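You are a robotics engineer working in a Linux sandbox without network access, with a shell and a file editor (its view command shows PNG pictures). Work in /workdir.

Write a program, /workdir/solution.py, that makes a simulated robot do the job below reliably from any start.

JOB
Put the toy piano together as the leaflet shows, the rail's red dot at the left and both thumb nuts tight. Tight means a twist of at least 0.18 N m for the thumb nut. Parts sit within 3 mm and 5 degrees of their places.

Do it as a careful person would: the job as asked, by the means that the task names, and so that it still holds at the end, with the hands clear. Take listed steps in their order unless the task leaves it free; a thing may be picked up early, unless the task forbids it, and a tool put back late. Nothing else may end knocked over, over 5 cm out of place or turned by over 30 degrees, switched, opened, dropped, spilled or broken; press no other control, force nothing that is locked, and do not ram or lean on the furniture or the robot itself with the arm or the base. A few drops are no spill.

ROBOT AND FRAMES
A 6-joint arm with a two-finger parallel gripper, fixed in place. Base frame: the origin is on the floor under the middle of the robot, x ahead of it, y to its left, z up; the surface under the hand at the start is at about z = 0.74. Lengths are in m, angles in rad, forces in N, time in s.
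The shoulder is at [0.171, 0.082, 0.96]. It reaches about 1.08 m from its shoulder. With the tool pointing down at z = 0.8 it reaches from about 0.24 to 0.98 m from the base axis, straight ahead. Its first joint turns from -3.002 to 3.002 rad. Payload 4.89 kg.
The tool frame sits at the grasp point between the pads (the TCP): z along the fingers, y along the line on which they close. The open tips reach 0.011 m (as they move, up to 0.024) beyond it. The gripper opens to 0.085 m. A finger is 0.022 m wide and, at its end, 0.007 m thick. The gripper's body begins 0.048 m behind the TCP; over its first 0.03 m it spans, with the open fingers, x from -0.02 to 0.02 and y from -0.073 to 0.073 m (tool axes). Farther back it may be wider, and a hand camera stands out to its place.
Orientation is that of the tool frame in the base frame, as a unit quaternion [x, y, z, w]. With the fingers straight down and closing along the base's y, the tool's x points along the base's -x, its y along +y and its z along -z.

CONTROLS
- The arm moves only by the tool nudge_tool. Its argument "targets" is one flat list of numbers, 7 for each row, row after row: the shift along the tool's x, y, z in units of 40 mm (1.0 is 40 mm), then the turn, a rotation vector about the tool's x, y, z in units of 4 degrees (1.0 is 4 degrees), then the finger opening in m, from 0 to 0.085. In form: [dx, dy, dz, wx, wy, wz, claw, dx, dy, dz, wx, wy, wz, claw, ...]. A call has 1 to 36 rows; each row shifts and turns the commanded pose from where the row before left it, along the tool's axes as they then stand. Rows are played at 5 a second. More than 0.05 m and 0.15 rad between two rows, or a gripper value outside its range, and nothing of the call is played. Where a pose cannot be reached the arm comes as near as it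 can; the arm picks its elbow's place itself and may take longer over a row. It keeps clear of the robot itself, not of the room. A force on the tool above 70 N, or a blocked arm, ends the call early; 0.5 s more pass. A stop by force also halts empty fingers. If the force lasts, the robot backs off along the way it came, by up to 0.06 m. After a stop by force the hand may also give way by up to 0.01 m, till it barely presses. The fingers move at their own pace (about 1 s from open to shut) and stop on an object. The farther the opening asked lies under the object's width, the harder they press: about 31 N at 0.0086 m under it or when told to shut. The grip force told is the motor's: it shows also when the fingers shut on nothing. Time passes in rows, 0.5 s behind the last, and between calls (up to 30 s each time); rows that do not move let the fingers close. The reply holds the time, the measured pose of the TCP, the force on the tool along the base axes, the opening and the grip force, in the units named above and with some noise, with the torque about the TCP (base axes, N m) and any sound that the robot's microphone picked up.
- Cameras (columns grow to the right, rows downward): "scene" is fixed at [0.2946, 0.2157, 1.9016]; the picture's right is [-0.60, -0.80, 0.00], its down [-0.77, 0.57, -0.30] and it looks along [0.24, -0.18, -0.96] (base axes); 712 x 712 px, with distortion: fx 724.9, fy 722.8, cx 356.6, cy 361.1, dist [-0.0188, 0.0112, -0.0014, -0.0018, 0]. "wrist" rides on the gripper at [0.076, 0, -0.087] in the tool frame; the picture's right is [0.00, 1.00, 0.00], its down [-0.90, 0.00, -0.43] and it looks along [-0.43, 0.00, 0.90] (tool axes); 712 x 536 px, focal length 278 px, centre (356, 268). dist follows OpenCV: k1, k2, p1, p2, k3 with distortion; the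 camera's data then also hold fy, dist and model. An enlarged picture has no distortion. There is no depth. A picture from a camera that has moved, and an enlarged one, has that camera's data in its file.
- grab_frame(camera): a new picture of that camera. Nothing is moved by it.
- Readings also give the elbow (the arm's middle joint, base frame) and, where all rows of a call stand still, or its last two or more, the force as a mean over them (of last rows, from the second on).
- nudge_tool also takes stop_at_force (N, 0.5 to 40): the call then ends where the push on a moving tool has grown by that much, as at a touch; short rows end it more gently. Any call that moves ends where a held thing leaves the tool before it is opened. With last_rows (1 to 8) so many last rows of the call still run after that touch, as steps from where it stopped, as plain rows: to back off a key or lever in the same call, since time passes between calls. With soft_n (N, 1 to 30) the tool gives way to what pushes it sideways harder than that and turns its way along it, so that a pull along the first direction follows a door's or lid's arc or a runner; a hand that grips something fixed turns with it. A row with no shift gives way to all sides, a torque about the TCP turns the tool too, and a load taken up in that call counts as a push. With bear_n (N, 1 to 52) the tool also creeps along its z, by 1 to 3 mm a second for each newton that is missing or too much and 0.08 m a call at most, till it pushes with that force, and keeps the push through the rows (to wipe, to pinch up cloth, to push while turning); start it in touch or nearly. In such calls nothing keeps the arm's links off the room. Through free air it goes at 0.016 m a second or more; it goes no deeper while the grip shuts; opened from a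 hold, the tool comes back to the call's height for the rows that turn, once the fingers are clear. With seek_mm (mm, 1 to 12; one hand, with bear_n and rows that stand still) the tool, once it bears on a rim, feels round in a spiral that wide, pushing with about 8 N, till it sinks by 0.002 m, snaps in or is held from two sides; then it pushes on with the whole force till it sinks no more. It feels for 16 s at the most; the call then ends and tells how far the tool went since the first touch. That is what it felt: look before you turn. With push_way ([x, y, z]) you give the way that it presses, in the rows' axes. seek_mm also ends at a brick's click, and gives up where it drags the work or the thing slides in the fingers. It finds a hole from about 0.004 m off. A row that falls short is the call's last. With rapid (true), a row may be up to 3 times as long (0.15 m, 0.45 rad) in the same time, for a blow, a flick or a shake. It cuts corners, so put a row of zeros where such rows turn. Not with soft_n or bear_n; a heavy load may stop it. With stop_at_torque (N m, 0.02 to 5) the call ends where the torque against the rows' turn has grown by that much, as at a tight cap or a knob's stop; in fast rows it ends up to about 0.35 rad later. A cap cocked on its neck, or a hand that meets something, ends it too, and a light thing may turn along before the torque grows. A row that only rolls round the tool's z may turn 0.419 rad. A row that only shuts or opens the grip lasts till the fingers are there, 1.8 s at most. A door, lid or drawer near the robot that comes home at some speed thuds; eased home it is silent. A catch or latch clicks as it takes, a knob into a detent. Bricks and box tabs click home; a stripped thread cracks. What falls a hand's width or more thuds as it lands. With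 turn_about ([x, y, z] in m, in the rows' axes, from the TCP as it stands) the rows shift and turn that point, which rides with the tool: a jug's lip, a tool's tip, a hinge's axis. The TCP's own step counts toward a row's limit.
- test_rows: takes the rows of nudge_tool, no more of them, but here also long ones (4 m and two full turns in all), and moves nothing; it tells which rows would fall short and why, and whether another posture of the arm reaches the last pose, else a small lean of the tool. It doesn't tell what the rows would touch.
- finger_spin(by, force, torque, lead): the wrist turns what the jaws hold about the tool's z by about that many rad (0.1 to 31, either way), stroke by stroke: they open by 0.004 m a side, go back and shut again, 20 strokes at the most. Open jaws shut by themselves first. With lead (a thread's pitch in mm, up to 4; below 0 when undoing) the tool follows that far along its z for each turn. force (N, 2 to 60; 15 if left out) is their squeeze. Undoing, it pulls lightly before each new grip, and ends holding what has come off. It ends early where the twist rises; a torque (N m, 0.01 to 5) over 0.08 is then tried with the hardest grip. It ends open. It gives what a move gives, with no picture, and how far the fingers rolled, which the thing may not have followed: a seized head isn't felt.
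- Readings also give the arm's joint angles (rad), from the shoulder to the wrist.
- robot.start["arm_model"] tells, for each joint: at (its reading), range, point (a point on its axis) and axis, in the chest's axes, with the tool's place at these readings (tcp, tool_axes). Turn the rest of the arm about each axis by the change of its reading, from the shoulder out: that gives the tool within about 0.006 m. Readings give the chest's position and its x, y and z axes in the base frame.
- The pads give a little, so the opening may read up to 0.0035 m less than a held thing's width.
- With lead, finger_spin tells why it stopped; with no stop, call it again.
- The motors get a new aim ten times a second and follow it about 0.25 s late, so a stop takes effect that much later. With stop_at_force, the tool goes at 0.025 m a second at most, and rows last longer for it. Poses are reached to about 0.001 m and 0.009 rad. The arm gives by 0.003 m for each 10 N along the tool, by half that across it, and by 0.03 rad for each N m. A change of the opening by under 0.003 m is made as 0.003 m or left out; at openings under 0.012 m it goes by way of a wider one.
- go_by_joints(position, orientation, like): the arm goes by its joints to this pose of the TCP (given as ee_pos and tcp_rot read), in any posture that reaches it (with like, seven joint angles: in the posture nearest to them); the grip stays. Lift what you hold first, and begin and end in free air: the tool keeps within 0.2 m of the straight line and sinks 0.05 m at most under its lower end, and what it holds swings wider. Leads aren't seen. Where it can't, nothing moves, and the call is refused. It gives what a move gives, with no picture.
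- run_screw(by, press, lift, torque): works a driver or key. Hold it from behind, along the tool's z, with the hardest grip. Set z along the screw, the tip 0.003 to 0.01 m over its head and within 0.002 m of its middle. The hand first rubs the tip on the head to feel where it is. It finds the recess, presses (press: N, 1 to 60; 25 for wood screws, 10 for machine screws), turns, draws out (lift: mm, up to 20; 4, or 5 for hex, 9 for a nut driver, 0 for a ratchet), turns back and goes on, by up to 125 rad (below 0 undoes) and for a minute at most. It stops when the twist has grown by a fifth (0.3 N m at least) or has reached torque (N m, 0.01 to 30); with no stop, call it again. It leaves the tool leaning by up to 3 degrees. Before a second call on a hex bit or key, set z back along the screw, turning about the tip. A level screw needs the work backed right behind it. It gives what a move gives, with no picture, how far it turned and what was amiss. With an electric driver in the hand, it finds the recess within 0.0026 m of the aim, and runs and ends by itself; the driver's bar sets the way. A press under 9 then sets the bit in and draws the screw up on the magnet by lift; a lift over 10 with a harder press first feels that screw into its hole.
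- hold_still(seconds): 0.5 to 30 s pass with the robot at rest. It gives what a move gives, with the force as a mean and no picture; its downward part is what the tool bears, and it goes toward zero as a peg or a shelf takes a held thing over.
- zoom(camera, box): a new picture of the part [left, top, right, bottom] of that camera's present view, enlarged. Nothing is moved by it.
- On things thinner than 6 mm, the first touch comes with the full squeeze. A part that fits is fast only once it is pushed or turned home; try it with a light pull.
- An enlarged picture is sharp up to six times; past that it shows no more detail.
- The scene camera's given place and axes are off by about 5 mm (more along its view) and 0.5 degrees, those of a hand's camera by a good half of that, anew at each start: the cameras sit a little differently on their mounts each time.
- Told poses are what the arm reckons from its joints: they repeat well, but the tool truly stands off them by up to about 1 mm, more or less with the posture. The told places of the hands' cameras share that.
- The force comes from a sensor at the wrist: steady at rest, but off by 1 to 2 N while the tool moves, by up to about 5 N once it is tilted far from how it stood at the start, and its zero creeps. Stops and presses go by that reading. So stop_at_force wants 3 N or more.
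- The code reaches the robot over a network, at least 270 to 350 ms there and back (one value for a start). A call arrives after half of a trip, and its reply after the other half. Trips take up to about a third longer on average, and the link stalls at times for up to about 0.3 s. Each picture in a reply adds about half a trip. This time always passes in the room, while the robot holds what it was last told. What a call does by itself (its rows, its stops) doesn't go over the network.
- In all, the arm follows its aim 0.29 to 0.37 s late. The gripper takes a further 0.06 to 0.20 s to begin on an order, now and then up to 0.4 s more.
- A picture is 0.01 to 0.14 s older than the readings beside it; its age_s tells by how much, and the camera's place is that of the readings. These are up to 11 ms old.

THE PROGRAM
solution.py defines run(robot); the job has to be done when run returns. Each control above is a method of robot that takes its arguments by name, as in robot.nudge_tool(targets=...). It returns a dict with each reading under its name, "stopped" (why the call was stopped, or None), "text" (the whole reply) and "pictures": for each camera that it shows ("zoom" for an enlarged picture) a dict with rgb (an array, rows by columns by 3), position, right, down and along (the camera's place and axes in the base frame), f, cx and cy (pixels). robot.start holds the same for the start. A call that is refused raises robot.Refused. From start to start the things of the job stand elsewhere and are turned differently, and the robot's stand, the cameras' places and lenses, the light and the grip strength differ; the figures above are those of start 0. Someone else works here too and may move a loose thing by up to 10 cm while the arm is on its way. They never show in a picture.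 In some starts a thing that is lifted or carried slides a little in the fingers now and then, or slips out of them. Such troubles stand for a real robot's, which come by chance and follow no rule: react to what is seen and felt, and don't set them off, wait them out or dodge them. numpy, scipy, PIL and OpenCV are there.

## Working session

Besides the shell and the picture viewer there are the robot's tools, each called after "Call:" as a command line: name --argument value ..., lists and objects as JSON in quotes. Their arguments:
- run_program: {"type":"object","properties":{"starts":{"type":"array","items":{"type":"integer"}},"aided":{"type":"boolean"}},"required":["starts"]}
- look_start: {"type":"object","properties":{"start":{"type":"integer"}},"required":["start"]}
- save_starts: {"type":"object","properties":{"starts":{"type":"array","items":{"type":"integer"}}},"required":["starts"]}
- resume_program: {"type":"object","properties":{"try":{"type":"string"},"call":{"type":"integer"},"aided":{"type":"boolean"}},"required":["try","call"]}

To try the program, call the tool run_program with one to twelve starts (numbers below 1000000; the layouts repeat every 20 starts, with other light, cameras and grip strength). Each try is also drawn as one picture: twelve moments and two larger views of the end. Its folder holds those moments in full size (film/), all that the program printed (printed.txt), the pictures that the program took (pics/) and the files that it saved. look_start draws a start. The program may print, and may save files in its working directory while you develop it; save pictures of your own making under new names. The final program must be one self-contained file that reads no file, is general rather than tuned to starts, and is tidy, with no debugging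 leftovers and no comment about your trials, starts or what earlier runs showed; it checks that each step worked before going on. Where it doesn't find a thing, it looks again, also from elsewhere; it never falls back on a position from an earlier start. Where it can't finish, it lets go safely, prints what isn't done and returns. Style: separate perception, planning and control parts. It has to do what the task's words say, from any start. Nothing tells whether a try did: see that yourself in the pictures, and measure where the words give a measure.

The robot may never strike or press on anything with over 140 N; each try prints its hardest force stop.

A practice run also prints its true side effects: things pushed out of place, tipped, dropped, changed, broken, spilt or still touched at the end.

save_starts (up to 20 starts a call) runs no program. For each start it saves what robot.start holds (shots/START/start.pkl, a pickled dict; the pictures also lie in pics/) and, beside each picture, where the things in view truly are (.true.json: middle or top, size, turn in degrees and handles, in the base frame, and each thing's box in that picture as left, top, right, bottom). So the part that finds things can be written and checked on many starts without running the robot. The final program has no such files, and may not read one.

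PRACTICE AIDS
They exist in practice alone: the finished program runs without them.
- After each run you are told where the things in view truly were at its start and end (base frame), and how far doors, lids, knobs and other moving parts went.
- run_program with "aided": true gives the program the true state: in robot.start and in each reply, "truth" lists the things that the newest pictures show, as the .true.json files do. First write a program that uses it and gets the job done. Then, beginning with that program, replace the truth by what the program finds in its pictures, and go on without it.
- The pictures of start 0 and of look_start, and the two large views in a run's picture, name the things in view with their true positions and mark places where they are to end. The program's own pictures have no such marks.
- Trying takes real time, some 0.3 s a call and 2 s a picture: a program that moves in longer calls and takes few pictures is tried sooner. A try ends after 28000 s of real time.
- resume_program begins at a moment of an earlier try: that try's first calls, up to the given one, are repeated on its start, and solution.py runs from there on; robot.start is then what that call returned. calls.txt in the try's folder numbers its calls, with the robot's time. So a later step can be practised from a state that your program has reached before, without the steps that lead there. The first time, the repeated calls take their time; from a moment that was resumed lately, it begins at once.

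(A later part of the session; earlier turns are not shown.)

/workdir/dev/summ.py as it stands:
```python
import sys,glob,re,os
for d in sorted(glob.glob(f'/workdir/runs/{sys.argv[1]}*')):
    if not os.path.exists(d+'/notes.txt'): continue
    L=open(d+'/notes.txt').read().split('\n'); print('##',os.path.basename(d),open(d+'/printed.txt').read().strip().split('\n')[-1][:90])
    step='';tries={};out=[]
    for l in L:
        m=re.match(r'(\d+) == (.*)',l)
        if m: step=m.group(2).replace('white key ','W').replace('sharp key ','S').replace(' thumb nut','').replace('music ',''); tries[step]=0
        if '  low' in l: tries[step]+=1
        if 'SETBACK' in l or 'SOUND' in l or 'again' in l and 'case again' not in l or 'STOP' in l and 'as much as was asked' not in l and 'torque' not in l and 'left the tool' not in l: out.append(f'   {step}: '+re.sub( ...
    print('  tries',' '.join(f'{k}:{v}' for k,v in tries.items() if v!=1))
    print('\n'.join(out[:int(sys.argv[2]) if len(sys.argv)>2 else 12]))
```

Call:
run_program --starts '[202,205,207,208,210,213,216,219]'

```text
start 202: the simulator could not run this start; take another

start 205: the program ran to its end; ended at 1804 s after 833 calls; force stops 0; side effects: none; picture: runs/020_start205/film.png
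truly, at the start (base frame, m): toy piano case middle [0.629, 0.08, 0.819], turned -90.0 degrees; right-notched piano key middle [0.534, -0.144, 0.757], turned -102.0 degrees; twin-notched piano key middle [0.563, 0.245, 0.757], turned -92.0 degrees; left-notched piano key middle [0.537, 0.39, 0.757], turned -90.0 degrees; right-notched piano key middle [0.562, 0.298, 0.757], turned -92.0 degrees; twin-notched piano key middle [0.566, -0.245, 0.757], turned -88.0 degrees; twin-notched piano key middle [0.562, 0.351, 0.757], turned -92.0 degrees; left-notched piano key middle [0.565, -0.086, 0.757], turned -88.0 degrees; plain piano key middle [0.545, -0.368, 0.757], turned 0.0 degrees; sharp piano key middle [0.448, 0.477, 0.754], turned -83.0 degrees; sharp piano key middle [0.616, 0.467, 0.763], turned -1.0 degrees; sharp piano key middle [0.547, 0.498, 0.763], turned -20.0 degrees; sharp piano key middle [0.399, -0.269, 0.754], turned 151.0 degrees; sharp piano key middle [0.601, -0.358, 0.763], turned 157.0 degrees; key rail middle [0.705, -0.233, 0.756], turned -74.0 degrees; music rest middle [0.677, 0.32, 0.787], turned -90.0 degrees
truly, at the end (base frame, m): toy piano case middle [0.629, 0.08, 0.819], turned -90.0 degrees; right-notched piano key middle [0.593, 0.093, 0.773], turned -90.0 degrees; twin-notched piano key middle [0.594, 0.139, 0.773], turned -90.0 degrees; left-notched piano key middle [0.594, 0.021, 0.773], turned -90.0 degrees; right-notched piano key middle [0.594, 0.163, 0.773], turned -90.0 degrees; twin-notched piano key middle [0.594, 0.068, 0.773], turned -90.0 degrees; twin-notched piano key middle [0.594, 0.045, 0.773], turned -90.0 degrees; left-notched piano key middle [0.594, 0.116, 0.773], turned -90.0 degrees; plain piano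 key middle [0.594, -0.002, 0.773], turned -90.0 degrees; sharp piano key middle [0.616, 0.034, 0.779], turned -91.0 degrees; sharp piano key middle [0.616, 0.151, 0.779], turned -90.0 degrees; sharp piano key middle [0.616, 0.128, 0.779], turned -90.0 degrees; sharp piano key middle [0.616, 0.08, 0.779], turned -90.0 degrees; sharp piano key middle [0.616, 0.057, 0.779], turned -90.0 degrees; key rail middle [0.642, 0.081, 0.79], turned -90.0 degrees; music rest middle [0.678, 0.32, 0.787], turned -90.0 degrees
Setback with the thumb nut: the thumb nut doesn't get tight
Setback with the thumb nut: there is no thumb nut that can be taken
Setback with the thumb nut: there is no thumb nut that can be taken
Setback with the thumb nut: there is no thumb nut that can be taken
Setback with the thumb nut: there is no thumb nut that can be taken
Setback with the thumb nut: there is no thumb nut that can be taken
Not done: right thumb nut, music rest

start 207: the program ran to its end; ended at 1474 s after 734 calls; force stops 0; side effects: none; picture: runs/020_start207/film.png
truly, at the start (base frame, m): toy piano case middle [0.604, -0.49, 0.819], turned -135.0 degrees; right-notched piano key middle [0.369, -0.543, 0.757], turned 51.0 degrees; twin-notched piano key middle [0.675, -0.327, 0.757], turned -137.0 degrees; left-notched piano key middle [0.787, -0.216, 0.757], turned -133.0 degrees; right-notched piano key middle [0.713, -0.29, 0.757], turned -137.0 degrees; twin-notched piano key middle [0.329, -0.674, 0.757], turned -133.0 degrees; twin-notched piano key middle [0.688, -0.194, 0.755], turned -126.0 degrees; left-notched piano key middle [0.292, -0.796, 0.757], turned 116.0 degrees; plain piano key middle [0.367, -0.636, 0.757], turned -137.0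 degrees; sharp piano key middle [0.818, -0.184, 0.763], turned -134.0 degrees; sharp piano key middle [0.786, -0.1, 0.745], turned -56.0 degrees; sharp piano key middle [0.917, -0.182, 0.763], turned 121.0 degrees; sharp piano key middle [0.252, -0.524, 0.754], turned -28.0 degrees; sharp piano key middle [0.216, -0.698, 0.763], turned -15.0 degrees; key rail middle [0.45, -0.749, 0.756], turned -141.0 degrees; music rest middle [0.809, -0.356, 0.787], turned -135.0 degrees
truly, at the end (base frame, m): toy piano case middle [0.605, -0.49, 0.819], turned -135.0 degrees; right-notched piano key middle [0.588, -0.457, 0.773], turned -135.0 degrees; twin-notched piano key middle [0.622, -0.424, 0.773], turned -135.0 degrees; left-notched piano key middle [0.605, -0.441, 0.773], turned -135.0 degrees; right-notched piano key middle [0.638, -0.408, 0.773], turned -135.0 degrees; twin-notched piano key middle [0.555, -0.49, 0.773], turned -135.0 degrees; twin-notched piano key middle [0.572, -0.474, 0.773], turned -135.0 degrees; left-notched piano key middle [0.538, -0.508, 0.773], turned -135.0 degrees; plain piano key middle [0.522, -0.524, 0.773], turned -135.0 degrees; sharp piano key middle [0.646, -0.432, 0.779], turned -135.0 degrees; sharp piano key middle [0.562, -0.515, 0.779], turned -134.0 degrees; sharp piano key middle [0.579, -0.498, 0.779], turned -135.0 degrees; sharp piano key middle [0.629, -0.448, 0.779], turned -135.0 degrees; sharp piano key middle [0.596, -0.482, 0.779], turned -135.0 degrees; key rail middle [0.614, -0.5, 0.79], turned -135.0 degrees; music rest middle [0.809, -0.356, 0.787], turned -135.0 degrees
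Setback with the sharp key: the sharp key doesn't go in
Setback with the sharp key: the part slipped out of the fingers
Setback with the thumb nut: there is no route
Setback with the thumb nut: there is no route
Setback with the thumb nut: there is no route
Setback with the thumb nut: there is no route
Setback with the thumb nut: there is no route
Setback with the thumb nut: the camera can't be brought to bear
Setback with the thumb nut: the camera can't be brought to bear
Setback with the thumb nut: the camera can't be brought to bear
Setback with the thumb nut: the camera can't be brought to bear
Setback with the thumb nut: the camera can't be brought to bear
Not done: right thumb nut, music rest

start 208: the simulator could not run this start; take another

start 210: the program ran to its end; ended at 737 s after 353 calls; force stops 0; side effects: none; picture: runs/020_start210/film.png
truly, at the start (base frame, m): toy piano case middle [0.624, -0.07, 0.819], turned -90.0 degrees; right-notched piano key middle [0.559, -0.288, 0.757], turned -88.0 degrees; twin-notched piano key middle [0.559, 0.096, 0.757], turned -92.0 degrees; left-notched piano key middle [0.559, 0.254, 0.757], turned -88.0 degrees; right-notched piano key middle [0.559, 0.148, 0.757], turned -92.0 degrees; twin-notched piano key middle [0.559, -0.394, 0.757], turned -88.0 degrees; twin-notched piano key middle [0.559, 0.202, 0.757], turned -92.0 degrees; left-notched piano key middle [0.559, -0.235, 0.757], turned -88.0 degrees; plain piano key middle [0.559, -0.34, 0.757], turned -92.0 degrees; sharp piano key middle [0.589, 0.336, 0.763], turned -117.0 degrees; sharp piano key middle [0.433, 0.277, 0.754], turned -176.0 degrees; sharp piano key middle [0.459, 0.359, 0.759],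 turned 119.0 degrees; sharp piano key middle [0.445, -0.432, 0.754], turned 100.0 degrees; sharp piano key middle [0.504, -0.502, 0.763], turned -56.0 degrees; key rail middle [0.67, -0.35, 0.756], turned -90.0 degrees; music rest middle [0.674, 0.17, 0.787], turned -90.0 degrees
truly, at the end (base frame, m): toy piano case middle [0.624, -0.07, 0.819], turned -90.0 degrees; right-notched piano key middle [0.589, -0.059, 0.773], turned -90.0 degrees; twin-notched piano key middle [0.589, -0.012, 0.773], turned -90.0 degrees; left-notched piano key middle [0.574, 0.069, 0.757], turned -91.0 degrees; right-notched piano key middle [0.589, 0.012, 0.773], turned -90.0 degrees; twin-notched piano key middle [0.589, -0.106, 0.773], turned -90.0 degrees; twin-notched piano key middle [0.589, -0.082, 0.773], turned -90.0 degrees; left-notched piano key middle [0.589, -0.035, 0.773], turned -90.0 degrees; plain piano key middle [0.559, -0.34, 0.757], turned -92.0 degrees; sharp piano key middle [0.589, 0.336, 0.763], turned -117.0 degrees; sharp piano key middle [0.433, 0.277, 0.754], turned -176.0 degrees; sharp piano key middle [0.459, 0.359, 0.759], turned 119.0 degrees; sharp piano key middle [0.445, -0.432, 0.754], turned 100.0 degrees; sharp piano key middle [0.504, -0.502, 0.763], turned -56.0 degrees; key rail middle [0.67, -0.35, 0.756], turned -90.0 degrees; music rest middle [0.674, 0.17, 0.787], turned -90.0 degrees
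Setback with the left-notched key: the part slipped out of the fingers
Setback with the left-notched key: the part slipped out of the fingers
Setback with the left-notched key: there is no left-notched key that can be taken
Setback with the left-notched key: there is no left-notched key that can be taken
Setback with the left-notched key: there is no left-notched key that can be taken
Setback with the left-notched key: there is no left-notched key that can be taken
Not done: white key 7, white key 8, sharp key 1, sharp key 2, sharp key 3, sharp key 4, sharp key 5, rail, left thumb nut, right thumb nut, music rest

start 213: the program ran to its end; ended at 1137 s after 483 calls; force stops 0; side effects: none; picture: runs/020_start213/film.png
truly, at the start (base frame, m): toy piano case middle [0.427, -0.526, 0.819], turned -135.0 degrees; right-notched piano key middle [0.227, -0.635, 0.757], turned -133.0 degrees; twin-notched piano key middle [0.498, -0.363, 0.757], turned -137.0 degrees; left-notched piano key middle [0.481, -0.155, 0.748], turned -71.0 degrees; right-notched piano key middle [0.536, -0.325, 0.757], turned -137.0 degrees; twin-notched piano key middle [0.152, -0.71, 0.757], turned -133.0 degrees; twin-notched piano key middle [0.573, -0.288, 0.757], turned -137.0 degrees; left-notched piano key middle [0.264, -0.597, 0.757], turned -133.0 degrees; plain piano key middle [0.19, -0.671, 0.757], turned -137.0 degrees; sharp piano key middle [0.662, -0.281, 0.763], turned -91.0 degrees; sharp piano key middle [0.669, -0.192, 0.763], turned -136.0 degrees; sharp piano key middle [0.697, -0.165, 0.763], turned -134.0 degrees; sharp piano key middle [0.12, -0.742, 0.763], turned -136.0 degrees; sharp piano key middle [0.016, -0.635, 0.754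], turned 112.0 degrees; key rail middle [0.267, -0.835, 0.756], turned 43.0 degrees; music rest middle [0.632, -0.391, 0.787], turned -135.0 degrees
truly, at the end (base frame, m): toy piano case middle [0.428, -0.525, 0.819], turned -135.0 degrees; right-notched piano key middle [0.412, -0.492, 0.773], turned -135.0 degrees; twin-notched piano key middle [0.444, -0.459, 0.773], turned -135.0 degrees; left-notched piano key middle [0.362, -0.542, 0.773], turned -135.0 degrees; right-notched piano key middle [0.461, -0.442, 0.773], turned -135.0 degrees; twin-notched piano key middle [0.378, -0.526, 0.773], turned -135.0 degrees; twin-notched piano key middle [0.395, -0.509, 0.773], turned -135.0 degrees; left-notched piano key middle [0.428, -0.475, 0.773], turned -135.0 degrees; plain piano key middle [0.345, -0.559, 0.773], turned -135.0 degrees; sharp piano key middle [0.469, -0.466, 0.779], turned -135.0 degrees; sharp piano key middle [0.452, -0.483, 0.779], turned -135.0 degrees; sharp piano key middle [0.386, -0.55, 0.779], turned -135.0 degrees; sharp piano key middle [0.419, -0.516, 0.779], turned -135.0 degrees; sharp piano key middle [0.402, -0.533, 0.779], turned -135.0 degrees; key rail middle [0.436, -0.535, 0.79], turned -135.0 degrees; music rest middle [0.48, -0.577, 0.915], turned -135.0 degrees
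The piano is put together.

start 216: the program ran to its end; ended at 2764 s after 1422 calls; force stops 0; side effects: none; picture: runs/020_start216/film.png
truly, at the start (base frame, m): toy piano case middle [0.533, -0.491, 0.819], turned -135.0 degrees; right-notched piano key middle [0.434, -0.367, 0.75], turned 50.0 degrees; twin-notched piano key middle [0.604, -0.327, 0.757], turned -137.0 degrees; left-notched piano key middle [0.716, -0.216, 0.757], turned -133.0 degrees; right-notched piano key middle [0.642, -0.29, 0.757], turned -137.0 degrees; twin-notched piano key middle [0.258, -0.674, 0.757], turned -133.0 degrees; twin-notched piano key middle [0.669, -0.242, 0.757], turned 42.0 degrees; left-notched piano key middle [0.37, -0.562, 0.757], turned -133.0 degrees; plain piano key middle [0.296, -0.636, 0.757], turned -137.0 degrees; sharp piano key middle [0.748, -0.184, 0.763], turned -134.0 degrees; sharp piano key middle [0.79, -0.145, 0.763], turned -170.0 degrees; sharp piano key middle [0.738, -0.074, 0.745], turned -77.0 degrees; sharp piano key middle [0.226, -0.707, 0.763], turned -136.0 degrees; sharp piano key middle [0.149, -0.713, 0.763], turned -73.0 degrees; key rail middle [0.368, -0.721, 0.756], turned -135.0 degrees; music rest middle [0.738, -0.356, 0.787], turned -135.0 degrees
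truly, at the end (base frame, m): toy piano case middle [0.535, -0.491, 0.819], turned -135.0 degrees; right-notched piano key middle [0.519, -0.457, 0.773], turned -135.0 degrees; twin-notched piano key middle [0.552, -0.424, 0.773], turned -135.0 degrees; left-notched piano key middle [0.468, -0.507, 0.773], turned -135.0 degrees; right-notched piano key middle [0.569, -0.407, 0.773], turned -135.0 degrees; twin-notched piano key middle [0.486, -0.491, 0.773], turned -135.0 degrees; twin-notched piano key middle [0.502, -0.474, 0.773], turned -135.0 degrees; left-notched piano key middle [0.535, -0.441, 0.773], turned -135.0 degrees; plain piano key middle [0.452, -0.524, 0.773], turned -135.0 degrees; sharp piano key middle [0.576, -0.432, 0.779], turned -135.0 degrees; sharp piano key middle [0.559, -0.448, 0.779], turned -136.0 degrees; sharp piano key middle [0.493, -0.515, 0.779], turned -135.0 degrees; sharp piano key middle [0.526, -0.482, 0.779], turned -135.0 degrees; sharp piano key middle [0.509, -0.498, 0.779], turned -135.0 degrees; key rail middle [0.544, -0.5, 0.79], turned -135.0 degrees; music rest middle [0.739, -0.356, 0.787], turned -135.0 degrees
Setback with the left-notched key: the left-notched key has been moved
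Setback with the left-notched key: the part slipped out of the fingers
Setback with the sharp key: the sharp key doesn't go in
Setback with the sharp key: the sharp key doesn't go in
Setback with the sharp key: the sharp key doesn't go in
Setback with the thumb nut: the part slipped out of the fingers
Setback with the thumb nut: the thumb nut doesn't get tight
Setback with the thumb nut: the thumb nut doesn't go in
Setback with the thumb nut: the thumb nut doesn't go in
Setback with the thumb nut: the part slipped out of the fingers
Setback with the thumb nut: the thumb nut doesn't go in
Not done: left thumb nut, right thumb nut, music rest

start 219: the simulator could not run this start; take another
```

```bash
cd /workdir; python3 dev/summ.py 020
```

```text
## 020_start202 Setback with the sharp key: the sharp key isn't home
  tries S2:3
   S2: 245 check again 0.64 [0.2 0.2 0.9 0.7 -1.6 0.4]
   S3: 270 check again 0.76 [0.4 5.7 19.0 2.2 -5.8 0.9]
   S3: 270 SETBACK the sharp key isn't home
## 020_start205 Not done: right thumb nut, music rest
  tries W8:2 S3:5 S4:3 S5:12
   right: 650 SETBACK the thumb nut doesn't get tight
   right: 691 SETBACK there is no thumb nut that can be taken
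   right: 726 SETBACK there is no thumb nut that can be taken
   right: 761 SETBACK there is no thumb nut that can be taken
   right: 796 SETBACK there is no thumb nut that can be taken
   right: 831 SETBACK there is no thumb nut that can be taken
## 020_start207 Not done: right thumb nut, music rest
  tries W2:2 W6:2 S1:5 S2:8 S3:13 S5:3 right:0
   S3: 418 SETBACK the sharp key doesn't go in
   S5: 495 SETBACK the part slipped out of the fingers
   left: 562 SETBACK there is no route
   left: 576 SETBACK there is no route
   left: 594 SETBACK there is no route
   left: 645 SETBACK there is no route
   right: 724 SETBACK there is no route
   right: 728 SETBACK the camera can't be brought to bear
   right: 729 SETBACK the camera can't be brought to bear
   right: 730 SETBACK the camera can't be brought to bear
   right: 731 SETBACK the camera can't be brought to bear
   right: 732 SETBACK the camera can't be brought to bear
## 020_start208 Setback with the plain key: there is no plain key that can be taken
  tries 
   W8: 296 check again 0.80 [-0.3 1.3 17.7 3.2 0.6 0.1]
   W8: 296 SETBACK the plain key isn't home
   W8: 367 SETBACK there is no plain key that can be taken
## 020_start210 Not done: white key 7, white key 8, sharp key 1, sharp key 2, sharp key 3, sharp key 4, sh
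  tries W1:2 W4:2 W7:0
   W7: 205 SETBACK the part slipped out of the fingers
   W7: 221 SETBACK the part slipped out of the fingers
   W7: 228 SETBACK there is no left-notched key that can be taken
   W7: 269 SETBACK there is no left-notched key that can be taken
   W7: 310 SETBACK there is no left-notched key that can be taken
   W7: 351 SETBACK there is no left-notched key that can be taken
## 020_start213 The piano is put together.
  tries W6:2 S4:2 S5:3

## 020_start216 Not done: left thumb nut, right thumb nut, music rest
  tries W1:3 W7:2 S4:39 left:37
   W4: 167 held again 0.51 [-3.8 -0.0 -3.3 -1.1 -4.6 0.5]
   W7: 246 SETBACK the left-notched key has been moved
   W7: 261 SETBACK the part slipped out of the fingers
   S4: 465 SETBACK the sharp key doesn't go in
   S4: 581 SETBACK the sharp key doesn't go in
   S4: 705 SETBACK the sharp key doesn't go in
   left: 876 SETBACK the part slipped out of the fingers
   left: 979 SETBACK the thumb nut doesn't get tight
   left: 1102 SETBACK the thumb nut doesn't go in
   left: 1231 SETBACK the thumb nut doesn't go in
   left: 1286 SETBACK the part slipped out of the fingers
   left: 1413 SETBACK the thumb nut doesn't go in
## 020_start219 Setback with the right-notched key: the right-notched key isn't home
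  tries 
   W1: 114 check again 0.66 [0.3 1.2 17.4 3.2 -0.7 0.1]
   W1: 114 SETBACK the right-notched key isn't home
```

```bash
cd /workdir; for d in runs/020_*; do echo $d $(stat -c %y $d/solution.py | cut -c12-19) $(stat -c %y $d/notes.txt | cut -c12-19) $(ls -t $d/*.pkl | tail -1 | xargs stat -c %y | cut -c12-19) $(ls -t $d/*.pkl | head -1 | xargs stat -c %y | cut -c12-19); done; ps aux --sort=-%cpu | head -4 | cut -c1-150; for k in 202 208 219; do echo == $k; tail -7 runs/020_start$k/notes.txt | cut -c1-170; tail -2 runs/020_start$k/trace.txt | cut -c1-150; ls runs/020_start$k | grep -v pkl | tr '\n' ' '; done; df -h /workdir | tail -1
```

```text
runs/020_start202 02:46:17 02:59:18 02:46:26 02:59:32
runs/020_start205 02:46:33 03:31:20 02:46:42 03:30:45
runs/020_start207 02:46:33 03:22:06 02:46:43 03:20:54
runs/020_start208 02:46:17 04:16:52 02:46:27 03:08:18
runs/020_start210 02:46:16 03:02:42 02:46:26 03:02:32
runs/020_start213 02:46:33 03:16:34 02:46:47 03:16:34
runs/020_start216 02:46:17 03:55:29 02:46:26 03:55:29
runs/020_start219 02:46:34 02:59:44 02:46:46 02:59:26
USER       PID %CPU %MEM    VSZ   RSS TTY      STAT START   TIME COMMAND
agent     6095  3.8  0.0   5796  3084 ?        S    11:14   0:00 bash /dev/fd/3
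root         1  0.2  0.3  65440 13336 ?        S<Ll  2026   2:05 /process_api --firecracker-init --addr 0.0.0.0:2024 --max-ws-buffer-size 32768 --bloc
== 202
254   case 0.50 [0.09 0.07 0.02 0.00 -0.00 -0.07]
256   case again 0.64 [0.1 0.5 -0.0 -0.0 -0.0 -0.0]
258    STOP stopped in row 4: the force on the tool changed by as much as was asked; the commanded pose now lies on the row's line, as far along as the tool got
261   low True 3 True [-0.1 -0.5 11.3 0.1 -0.5 11.4] [-1.2 0.8 12.8] [-0.08 -0.22 0.01]
264   check 0.77 [0.1 5.7 19.1 2.4 -5.5 1.0]
270   check again 0.76 [0.4 5.7 19.0 2.2 -5.8 0.9]
270 SETBACK the sharp key isn't home
274 nudge_tool 11 [72.3 -1.6 -18.9] [14.7 -28.3 58.0] 85.00 -> [465.4 -443.5 970.2] 85.10 [-1.8 2.6 0.4] [-0.29 -0.22 0.17] None{}
276 nudge_tool 17 [-3.2 -57.3 1.6] [-56.0 0.4 -106.4] 85.00 -> [416.0 -492.8 970.8] 85.10 [0.6 -0.2 0.2] [0.03 0.08 -0.05] None{}
notes.txt pics printed.txt solution.py texts.txt trace.txt == 208
337 found 1 of 1 plain 0.74 [84.0 -32.0 39.0] [-0.0 0.1 1.0]
337 found 2 of 3 sharp 0.63 [-479.0 -32.0 -4.0] [1.0 -0.0 0.0] sharp 0.63 [420.0 -138.0 12.0] [0.0 -0.2 1.0]
337 found 2 of 2 thumb 0.69 [-360.0 70.0 8.0] [-0.0 0.0 1.0]
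343 found 1 of 1 sharp 0.84 [407.0 -22.0 13.0] [0.0 0.0 1.0]
349 found 1 of 1 plain 0.80 [83.0 -33.0 39.0] [-0.0 0.1 1.0]
355 found 1 of 1 sharp 0.72 [-481.0 -34.0 -4.0] [1.0 -0.0 0.0]
367 SETBACK there is no plain key that can be taken
364 nudge_tool 11 [47.7 -22.6 -24.4] [14.3 -28.4 57.6] 85.00 -> [769.1 -354.8 888.2] 85.20 [0.1 1.4 -1.4] [-0.31 0.05 0.00] None{}
366 nudge_tool 17 [-0.5 -5.5 0.4] [-56.4 -0.2 -105.9] 85.00 -> [764.8 -359.6 887.9] 85.20 [1.1 1.1 -1.8] [-0.15 0.02 -0.06] None{}
notes.txt pics printed.txt solution.py texts.txt trace.txt == 219
114   check again 0.66 [0.3 1.2 17.4 3.2 -0.7 0.1]
114 SETBACK the right-notched key isn't home
121 found 0 of 1
131 case 0.72 [0.7 -4.3 -0.1 -0.4 -0.1 -0.0]
155 found 1 of 1 plain 0.78 [368.0 -278.0 0.0] [0.0 -0.0 1.0]
155 found 1 of 1 thumb 0.67 [-442.0 113.0 5.0] [-0.3 0.7 0.7]
167 found 1 of 1 thumb 0.69 [-442.0 113.0 3.0] [-0.4 0.7 0.7]
164 nudge_tool 11 [13.2 -8.4 -3.7] [25.3 -9.9 59.3] 85.00 -> [932.3 -325.3 885.8] 85.10 [1.1 0.5 -0.3] [-0.04 0.16 0.06] None{}
166 nudge_tool 15 [0.1 -5.1 0.3] [-46.5 -0.1 -88.3] 85.00 -> [929.2 -329.9 885.9] 85.10 [1.1 0.2 1.6] [-0.09 0.22 0.03] None{}
notes.txt pics printed.txt solution.py texts.txt trace.txt /dev/vda        252G  2.8G   79G   4% /
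```

```bash
cd /workdir; F() { grep -v "STOP stopped in row" runs/020_start$1/notes.txt | awk -v a=$2 -v b=$3 '$1>=a && $1<=b' | sed 's/  */ /g' | cut -c1-${4:-150}; }; echo 202; F 202 246 264; echo 208; F 208 268 291; echo 219; F 219 85 109; echo 205 S5;  grep -n "== sharp key 5\|== rail" runs/020_start205/notes.txt | head -2;  awk '/== sharp key 5/,/== rail/' runs/020_start205/notes.txt | grep -v "STOP stopped" | sed 's/  */ /g' | cut -c1-130
```

```text
202
247 seen sharp key 0.57 [0.08 0.26 0.03 0.01 0.10 -0.33] None 18.00
249 still 0.66 [0.28 -0.04 0.08 0.07 0.04 0.04]
251 take [0.7 0.0 0.1 0.0 -0.1 -0.0] -0.20 [-0.8 0.3 1.4]
254 held 0.57 [6.3 0.4 2.1 -1.0 3.8 0.9] [-0.7 0.4 1.4]
254 case 0.50 [0.09 0.07 0.02 0.00 -0.00 -0.07]
256 case again 0.64 [0.1 0.5 -0.0 -0.0 -0.0 -0.0]
261 low True 3 True [-0.1 -0.5 11.3 0.1 -0.5 11.4] [-1.2 0.8 12.8] [-0.08 -0.22 0.01]
264 check 0.77 [0.1 5.7 19.1 2.4 -5.5 1.0]
208
270 low True 2 True [-0.6 -0.4 14.6 -0.2 -0.4 14.0] [-1.4 0.6 0.1] [-0.23 -0.17 -0.05]
273 check 0.91 [0.3 -0.2 0.6 0.3 0.3 -0.2]
273 == white key 8
275 seen plain key 0.95 [-0.19 -0.17 0.34 0.12 -0.02 -0.11] None 18.00
277 still 0.91 [-0.18 0.01 0.29 0.16 -0.05 0.03]
279 take [-0.7 0.0 -0.3 0.0 0.2 0.0] 0.10 [-0.6 1.1 -1.3]
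282 held 0.91 [0.3 -0.4 -1.1 -0.3 0.7 -0.0] [-0.5 0.5 -1.0]
282 case 0.46 [-0.8 -0.3 -0.0 -0.0 0.0 -0.3]
284 case again 0.66 [0.8 0.5 -0.0 -0.0 0.0 -0.2]
287 low True 1 True [-0.3 0.3 14.7 -0.0 0.3 14.7] [-1.0 0.6 1.3] [-0.07 -0.13 -0.02]
290 check 0.96 [0.3 0.4 18.7 2.3 -0.0 -0.0]
219
86 seen right-notched key 0.88 [0.5 -1.1 0.3 0.1 0.0 -0.1] None 18.00
88 still 0.91 [0.3 -0.4 0.6 0.4 0.0 -0.0]
90 take [-0.2 -0.0 -0.6 -0.0 -0.0 -0.0] 0.10 [0.8 0.5 0.8]
93 held 0.86 [1.1 -0.1 -1.3 -1.2 0.1 0.3] [0.9 -0.1 -0.6]
93 case 0.50 [-0.3 -0.8 -0.0 0.0 -0.0 0.0]
95 case again 0.72 [1.1 -0.4 0.6 -0.0 -0.0 0.2]
105 low True 8 True [0.6 -0.5 14.9 -0.0 -0.4 14.7] [-0.4 0.9 3.6] [-0.06 -0.05 0.05]
108 check 0.93 [0.4 0.3 18.8 2.4 1.1 -0.2]
205 S5
138:335 == sharp key 5
184:437 == rail
335 == sharp key 5
337 seen sharp key 0.75 [0.8 -0.4 0.0 0.0 -0.1 -0.1] None 18.00
339 still 0.71 [-0.33 -0.13 -0.00 -0.03 -0.07 -0.03]
341 take [0.4 0.0 0.7 0.0 -0.0 -0.0] 0.50 [-0.5 -0.1 0.7]
344 held 0.68 [0.11 -0.00 0.05 0.02 0.21 0.05] [-0.5 0.2 0.6]
344 case 0.34 [-0.8 -0.4 -0.0 0.0 0.0 -0.3]
346 case again 0.66 [-0.6 0.2 0.0 0.0 0.0 -0.1]
351 low True 3 False [0.1 -0.2 16.2 0.1 -0.2 16.2] [-0.5 -0.1 0.6] [0.00 -0.02 0.00]
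354 low True 2 False [0.1 -0.4 15.7 0.1 -0.4 15.7] [-0.50 -0.10 0.30] [-0.02 0.00 -0.02]
356 held 0.65 [0.09 -0.01 0.02 0.02 0.06 0.02] [0.20 -0.20 -0.10]
356 case 0.27 [-0.42 -0.45 -0.00 0.00 -0.00 -0.21]
358 case again 0.62 [0.10 0.09 0.01 0.00 0.00 0.02]
361 low True 1 False [0.2 -0.6 15.7 0.2 -0.6 15.9] [-0.7 0.5 0.2] [-0.07 -0.01 0.02]
365 low True 3 False [0.8 0.5 18.0 0.8 0.5 18.0] [0.0 -0.5 0.7] [0.06 0.03 0.01]
367 held 0.70 [-0.1 -0.1 -0.2 0.7 -0.3 0.2] [0.10 -0.20 0.20]
367 case 0.27 [-0.3 -0.5 -0.0 0.0 -0.0 -0.2]
369 case again 0.64 [-0.09 0.02 0.01 0.00 0.00 0.04]
374 low True 3 False [-0.7 -0.1 17.7 -0.4 -0.1 17.5] [-0.3 0.1 1.6] [-0.02 0.01 0.01]
377 low True 2 False [0.2 0.4 17.9 0.0 0.4 18.3] [0.0 0.4 0.6] [-0.04 -0.01 0.00]
379 held 0.66 [-0.20 0.01 -0.11 0.00 -0.43 0.01] [-0.40 0.00 0.30]
379 case 0.27 [-0.3 -0.6 -0.0 0.0 -0.0 -0.2]
381 case again 0.62 [-0.00 0.00 0.01 0.00 0.00 -0.04]
386 low True 3 False [-0.1 -0.2 17.8 -0.2 -0.2 17.8] [-0.30 0.20 0.50] [-0.02 -0.05 0.00]
396 low False 9 False [0.4 -0.0 17.9 0.5 -0.0 17.9] [0.30 0.20 0.50] [-0.03 0.06 -0.01]
398 held 0.69 [0.2 -0.1 -0.3 0.6 -1.1 -0.1] [-0.30 0.20 -0.40]
398 case 0.28 [-0.2 -0.6 -0.0 0.0 -0.0 -0.2]
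400 case again 0.63 [-0.05 -0.12 0.01 0.00 0.00 -0.00]
406 low True 4 False [1.4 0.4 18.7 1.2 0.4 18.5] [-0.2 0.3 0.6] [-0.01 -0.02 0.00]
414 low True 7 False [-0.9 0.2 17.6 -0.7 0.2 17.5] [0.0 0.2 0.8] [-0.05 0.05 0.01]
416 held 0.69 [-0.03 -0.00 -0.02 -0.03 0.01 0.00] [-0.10 0.20 -0.30]
416 case 0.26 [-0.1 -0.5 -0.0 0.0 -0.0 -0.1]
418 case again 0.63 [0.04 -0.11 0.01 0.00 0.00 -0.06]
424 low True 4 False [-0.2 0.7 17.7 -0.4 0.7 18.0] [0.1 0.1 0.9] [-0.04 0.00 -0.01]
434 low False 9 True [-0.3 -0.9 11.7 -0.4 -0.9 11.5] [-1.1 0.0 0.0] [-0.02 -0.03 0.01]
437 check 0.69 [-0.1 0.0 -0.7 0.4 -0.6 -0.2]
437 == rail
```

```bash
cd /workdir/dev; wc -l src/*.py devtools.py lib.py summ.py; cat src/a_geometry.py src/b_models.py
```

```text
  160 src/a_geometry.py
  168 src/b_models.py
  227 src/c1_fitting.py
  277 src/c2_finding.py
  178 src/d1_routes.py
  268 src/d2_grips.py
  129 src/e_control.py
  404 src/f_job.py
   58 devtools.py
   50 lib.py
   12 summ.py
 1931 total
import functools
import itertools
import operator

import cv2
import numpy as np
from scipy.spatial import ConvexHull
from scipy.spatial.transform import Rotation

# =============================================================================
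# Geometry. Lengths are in mm, angles in degrees, poses are 4 x 4 matrices.
# =============================================================================

X, Y, Z = np.eye(3)


def pose(position=(0, 0, 0), axes=None):
    matrix = np.eye(4)
    matrix[:3, 3] = position
    if axes is not None:
        matrix[:3, :3] = axes
    return matrix


def shift(x=0.0, y=0.0, z=0.0):
    return pose((x, y, z))


def turn(axis, degrees):
    return pose(axes=Rotation.from_rotvec(np.radians(degrees) * np.asarray(axis, float)).as_matrix())


def inverse(matrix):
    return pose(-matrix[:3, :3].T @ matrix[:3, 3], matrix[:3, :3].T)


def carry(matrix, points):
    return np.asarray(points, float) @ matrix[:3, :3].T + matrix[:3, 3]


def step(vector):
    """The pose for a shift (first three numbers) and a rotation vector (last three)."""
    return pose(vector[:3], Rotation.from_rotvec(np.radians(vector[3:])).as_matrix())


def difference(start, end):
    """The step that leads from one pose to another, in the axes of the first."""
    relative = inverse(start) @ end
    return np.r_[relative[:3, 3], np.degrees(Rotation.from_matrix(relative[:3, :3]).as_rotvec())]


def nearest_rotation(matrix):
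    left, _, right = np.linalg.svd(matrix)
    return left @ right


def unit(vector):
    return vector / np.linalg.norm(vector, axis=-1, keepdims=True)


def heading(vector):
    return np.degrees(np.arctan2(vector[1], vector[0]))


def wrapped(degrees):
    return (degrees + 180) % 360 - 180


def first(items):
    return next(filter(None, items), None)


def box(xs, ys, zs):
    return np.array(list(itertools.product(xs, ys, zs)), float)


def prism(outline, ends, axis):
    """Corners of a flat outline drawn out along one axis (0, 1 or 2)."""
    return np.array([np.insert(np.array(point, float), axis, end) for end in ends for point in outline])


def ring(x, y, radius, sides=16):
    angles = 2 * np.pi * (np.arange(sides) + 0.5) / sides
    return np.c_[x + radius * np.cos(angles), y + radius * np.sin(angles)]


class Solid:
    """The convex hull of some corners."""

    def __init__(self, corners):
        hull = ConvexHull(corners)
        self.corners, planes = hull.points[hull.vertices], hull.equations
        self.planes = planes[np.unique(planes.round(4) + 0.0, axis=0, return_index=True)[1]]

    def distance(self, points):
        """Negative inside; outside, at most the true distance."""
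        return (points @ self.planes[:, :3].T + self.planes[:, 3]).max(axis=-1)

    def edges(self):
        """Two corner numbers and two face normals for each edge."""
        on_face = np.abs(self.corners @ self.planes[:, :3].T + self.planes[:, 3]) < 1e-4
        for a, b in itertools.combinations(range(len(self.planes)), 2):
            shared = np.flatnonzero(on_face[:, a] & on_face[:, b])
            if len(shared) == 2:
                yield shared[0], shared[1], self.planes[a, :3], self.planes[b, :3]

    def hides(self, eye, points, margin):
        """Whether the sight lines from the eye to the points pass through the solid, grown by margin."""
        at_eye = self.planes[:, :3] @ eye + self.planes[:, 3] - margin
        slope = (points - eye) @ self.planes[:, :3].T
        slope[np.abs(slope) < 1e-9] = 1e-9
        crossing = -at_eye / slope
        enters = np.where(slope < 0, crossing, 0).max(axis=1)
        leaves = np.where(slope > 0, crossing, 1).min(axis=1)
        return np.maximum(enters, 0) < np.minimum(leaves, 1)


class Shape:
    """Convex solids with points along their visible edges and along outlines drawn on their faces.

    Spots tell one side from another: a point that is poor in blue, a bluer one near it, and their face's normal.
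    """

    def __init__(self, solids, marks=(), spots=(), spacing=2.5):
        self.spots = np.array(spots, float).reshape(-1, 3, 3)
        self.solids = [Solid(corners) for corners in solids]
        self.corners = np.vstack([solid.corners for solid in self.solids])
        self.low, self.high = self.corners.min(axis=0), self.corners.max(axis=0)
        self.middle = (self.low + self.high) / 2
        self.radius = np.linalg.norm(self.high - self.low) / 2
        lines = [(solid.corners[i], solid.corners[j], one, other)
                 for solid in self.solids for i, j, one, other in solid.edges()]
        for outline, normal in marks:
            lines += [(a, b, normal, normal) for a, b in zip(outline, np.roll(outline, 1, axis=0))]
        rows = []
        for a, b, one, other in lines:
            count = max(1, round(np.linalg.norm(b - a) / spacing))
            rows += [(a + (b - a) * (k + 0.5) / count, unit(b - a), one, other) for k in range(count)]
        points, along, one, other = np.array(rows).transpose(1, 0, 2)
        free = np.ones(len(points), bool)
        for face, neighbour in ((one, other), (other, one)):
            inward = np.cross(face, along)
            inward *= -np.sign((inward * neighbour).sum(axis=1, keepdims=True).round(6))
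            free &= self.distance(points + 0.1 * face + 0.2 * inward) > 0
        self.points, self.along, self.normals = points, along, np.stack([one, other], 1)
        self.keep(free)

    def keep(self, chosen):
        self.points, self.along, self.normals = self.points[chosen], self.along[chosen], self.normals[chosen]

    def distance(self, points):
        return np.min([solid.distance(points) for solid in self.solids], axis=0)

    def hides(self, eye, points, margin):
        hidden = np.zeros(len(points), bool)
        sight = unit(points - eye)
        near = np.linalg.norm(np.cross(sight, self.middle - eye), axis=1) < self.radius + abs(margin)
        if near.any():
            hidden[near] = np.any([solid.hides(eye, points[near], margin) for solid in self.solids], axis=0)
        return hidden


# =============================================================================
# Models of the kit and of the hand.
# Kit axes: x to the player's right, y away from the player, z up.
# =============================================================================

KEY_PITCH = 23.5
PIN_ROW = 13.0        # y of the pins under the keys' tails, and of the studs
FELT_TOP = 16.0
CHEEK_TOP = 34.0
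RAIL_TOP = 47.8
STUD_X = 107.0
STUD_TOP = 60.0
LID_TOP = 128.0
SLOT_Y = 73.8
MAT_THICKNESS = 9.0
TABLE_HEIGHT = 740.0


def hole(x, y, radius, z, normal):
    return prism(ring(x, y, radius), [z], 2), normal


def white_key(left_notch, right_notch):
    """The origin is the lower end of the hole through the tail."""
    height, half, tail = 16.8, 11.1, 5.5
    if left_notch or right_notch:
        solids = [box((-half, half), (-108.1, -65.2), (0, height)),
                  box((-tail if left_notch else -half, tail if right_notch else half), (-65.2, 11.9), (0, height))]
    else:
        solids = [box((-half, half), (-108.1, 11.9), (0, height))]
    holes = [(0, height, Z), (0, 0, -Z), (-89, 0, -Z)]
    return Shape(solids, [hole(0, y, 2.4, z, normal) for y, z, normal in holes],
                 [((0, y, z), (0, y - 7, z), normal) for y, z, normal in holes])


def sharp_key():
    sides = (-5.4, 5.4)
    raised = prism([(-63.4, 0), (-15, 0), (-15, 27.8), (-61.4, 27.8), (-63.4, 24.2)], sides, 0)
    return Shape([raised, box(sides, (-15, 11.9), (0, 16.8))],
                 [hole(0, 0, 2.5, 16.8, Z), hole(0, 0, 2.5, 0, -Z), hole(0, -51, 2.5, 0, -Z)], spacing=1.8)


def key_rail():
    holes = [hole(x, 0, 3.6, z, normal) for x in (-STUD_X, STUD_X) for z, normal in ((13.8, Z), (0, -Z))]
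    dots = [hole((k - 3.5) * KEY_PITCH, 0, 9.2, 13.8, Z) for k in range(8)]
    warm_end = [((-k * KEY_PITCH + 6.5, 0, 13.8), (k * KEY_PITCH + 6.5, 0, 13.8), Z) for k in (1.5, 2.5, 3.5)]
    return Shape([box((-118.9, 118.9), (-12.9, 12.9), (0, 13.8))], holes + dots, warm_end)


def thumb_nut():
    """A twelve-sided knob, its flats square to x and y, on a round boss."""
    return Shape([prism(ring(0, 0, 13.05, 12), (4.5, 15.5), 2), prism(ring(0, 0, 9, 12), (0, 4.5), 2)],
                 [hole(0, 0, 3.25, 15.5, Z), hole(0, 0, 3.25, 0, -Z)], spacing=1.6)


def music_rest():
    half = [(55, 0), (55, 62.2), (40, 71.2), (15, 76.1)]
    sheet = prism([(-48, 18), (48, 18), (48, 60), (-48, 60)], [-3], 1)
    red_notes = [((x, -3, 23.3), (x / 2, -3, 22), -Y) for x in (-36.3, 35.7)]
    return Shape([prism(half + [(-x, z) for x, z in half], (-3, 3), 1)], [(sheet, -Y)], red_notes)


def piano_case():
    inner, outer, cheek = 95.5, 118.5, 33.7
    solids = [box((-inner, inner), (26.4, 52.5), (0, cheek)),
              box((-inner, inner), (-104, -96.8), (0, 20.8)),
              box((-inner, inner), (-96.8, 26.4), (0, FELT_TOP)),
              box((-outer, outer), (52.5, 100.9), (0, 122.7)),
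              box((-122.5, 122.5), (48.2, 103.4), (122.7, 127.5))]
    for side in (-1, 1):
        wall = [(3.3, 127.5), (10.3, 127.5), (10.3, 140.1), (5.2, 140.1), (3.3, 137.2)]
        solids += [box((side * inner, side * outer), (-104, 52.5), (0, cheek)),
                   prism([(SLOT_Y + side * y, z) for y, z in wall], (-61.2, 61.2), 0),
                   box((side * 55.8, side * 61.2), (SLOT_Y - 3.3, SLOT_Y + 3.3), (127.5, 137.2)),
                   prism(ring(side * STUD_X, PIN_ROW, 3, 12), (cheek, STUD_TOP), 2)]
    shape = Shape(solids, spacing=3.0)
    shape.keep(shape.points[:, 2] > 3)
    return shape


def case_pins():
    """The rows of pins, as obstacles."""
    rows = [box((-84.3, 84.3), (y - 2, y + 2), (FELT_TOP, top)) for y, top in ((PIN_ROW, 32.3), (-76, 28.2))]
    return Shape(rows + [box((-72.5, 49), (-40, -36), (FELT_TOP, 32.3))])


SHAPES = {
    "right-notched key": white_key(False, True),
    "twin-notched key": white_key(True, True),
    "left-notched key": white_key(True, False),
    "plain key": white_key(False, False),
    "sharp key": sharp_key(),
    "rail": key_rail(),
    "thumb nut": thumb_nut(),
    "music rest": music_rest(),
    "stand": Shape([box((-61.3, 61.3), (-10.3, 10.3), (0, 11.5))]),
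    "mat": Shape([box((-460, 460), (-120, 120), (-MAT_THICKNESS, 0))], spacing=8.0),
    "table": Shape([box((-900, 900), (-700, 700), (-60, -MAT_THICKNESS))], spacing=200.0),
    "leaflet": Shape([prism([(0, -9), (190, 280), (300, -9)], (-80, 620), 0)], spacing=30.0),
    "case": piano_case(),
    "pins": case_pins(),
}

FULL_OPENING = 85.0
CAMERA_MOUNT = shift(76.4, 0, -86.9) @ turn(Y, -25.537) @ turn(Z, 90)
CAMERA_FOCAL, CAMERA_CENTRE = 278.0, np.array([356.0, 268.0])


def tip_reach(opening):
    """How far the fingertips stand beyond the TCP."""
    return np.sqrt(57.2 ** 2 - (opening / 2 - 5.7) ** 2) - 33.2


@functools.lru_cache(maxsize=None)
def hand_shape(opening, with_camera):
    """Fingers, links, palm and camera in the tool's axes, for an opening in whole mm."""
    tip, face = tip_reach(opening), opening / 2
    pivot = np.array([face + 7.8, tip - 44])
    knuckle = np.array([np.interp(opening, (0, 22, 60, 85), values)
                        for values in ((54.5, 58.2, 61.5, 60.6), (-63, -68.6, -79, -87.1))])

    def link(start, end, radius, half_width):
        return prism(np.vstack([ring(*start, radius, 8), ring(*end, radius, 8)]), (-half_width, half_width), 0)

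    finger = [box((-11, 11), (face, face + 7), (tip - 38, tip)),
              prism([(face + 7, tip - 6.5), (face + 10, tip - 6.5), (face + 13.5, tip - 11), (face + 13.5, tip - 44),
                     (face + 7, tip - 44)], (-8, 8), 0),
              link(pivot, pivot + (16.8, -6.3), 7.8, 13.5),
              link(pivot + (16.8, -6.3), knuckle, 7.8, 13.5),
              link(pivot, (13.5, -77.2), 6.8, 19.5),
              link(knuckle, (31, -84), 9, 7)]
    palm = [(7, 15, -47.5), (19.5, 21, -55.5), (19.5, 42, -80), (19.5, 38, -100)]
    body = [np.vstack([box((-x, x), (-y, y), [z]) for x, y, z in palm]),
            prism(ring(0, 0, 40, 12), (-100, -290), 2),
            box((-55, -30), (-22, 22), (-122, -80))]
    camera = [prism([(88, -80), (97, -106), (73, -117), (63, -91)], (-14, 14), 1),
              prism([(70, -100), (75, -113), (37, -129), (37, -113)], (-8, 8), 1)]
    return Shape(finger + [corners * (1, -1, 1) for corners in finger] + body + camera * with_camera, spacing=4.0)


class Body:
    """A shape at a pose in the robot's base frame."""

    def __init__(self, kind, where, shape=None):
        self.kind, self.pose = kind, where
        self.shape = shape or SHAPES[kind]
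        self.worth = 0.0

    @property
    def middle(self):
        return carry(self.pose, self.shape.middle)

    @property
    def corners(self):
        return carry(self.pose, self.shape.corners)

    def distance(self, points):
        return self.shape.distance(carry(inverse(self.pose), points))

    def hides(self, eye, points, margin):
        back = inverse(self.pose)
        return self.shape.hides(carry(back, eye), carry(back, points), margin)


def hand_at(tool, opening, with_camera=True):
    return Body("hand", tool, hand_shape(round(opening), with_camera))
```

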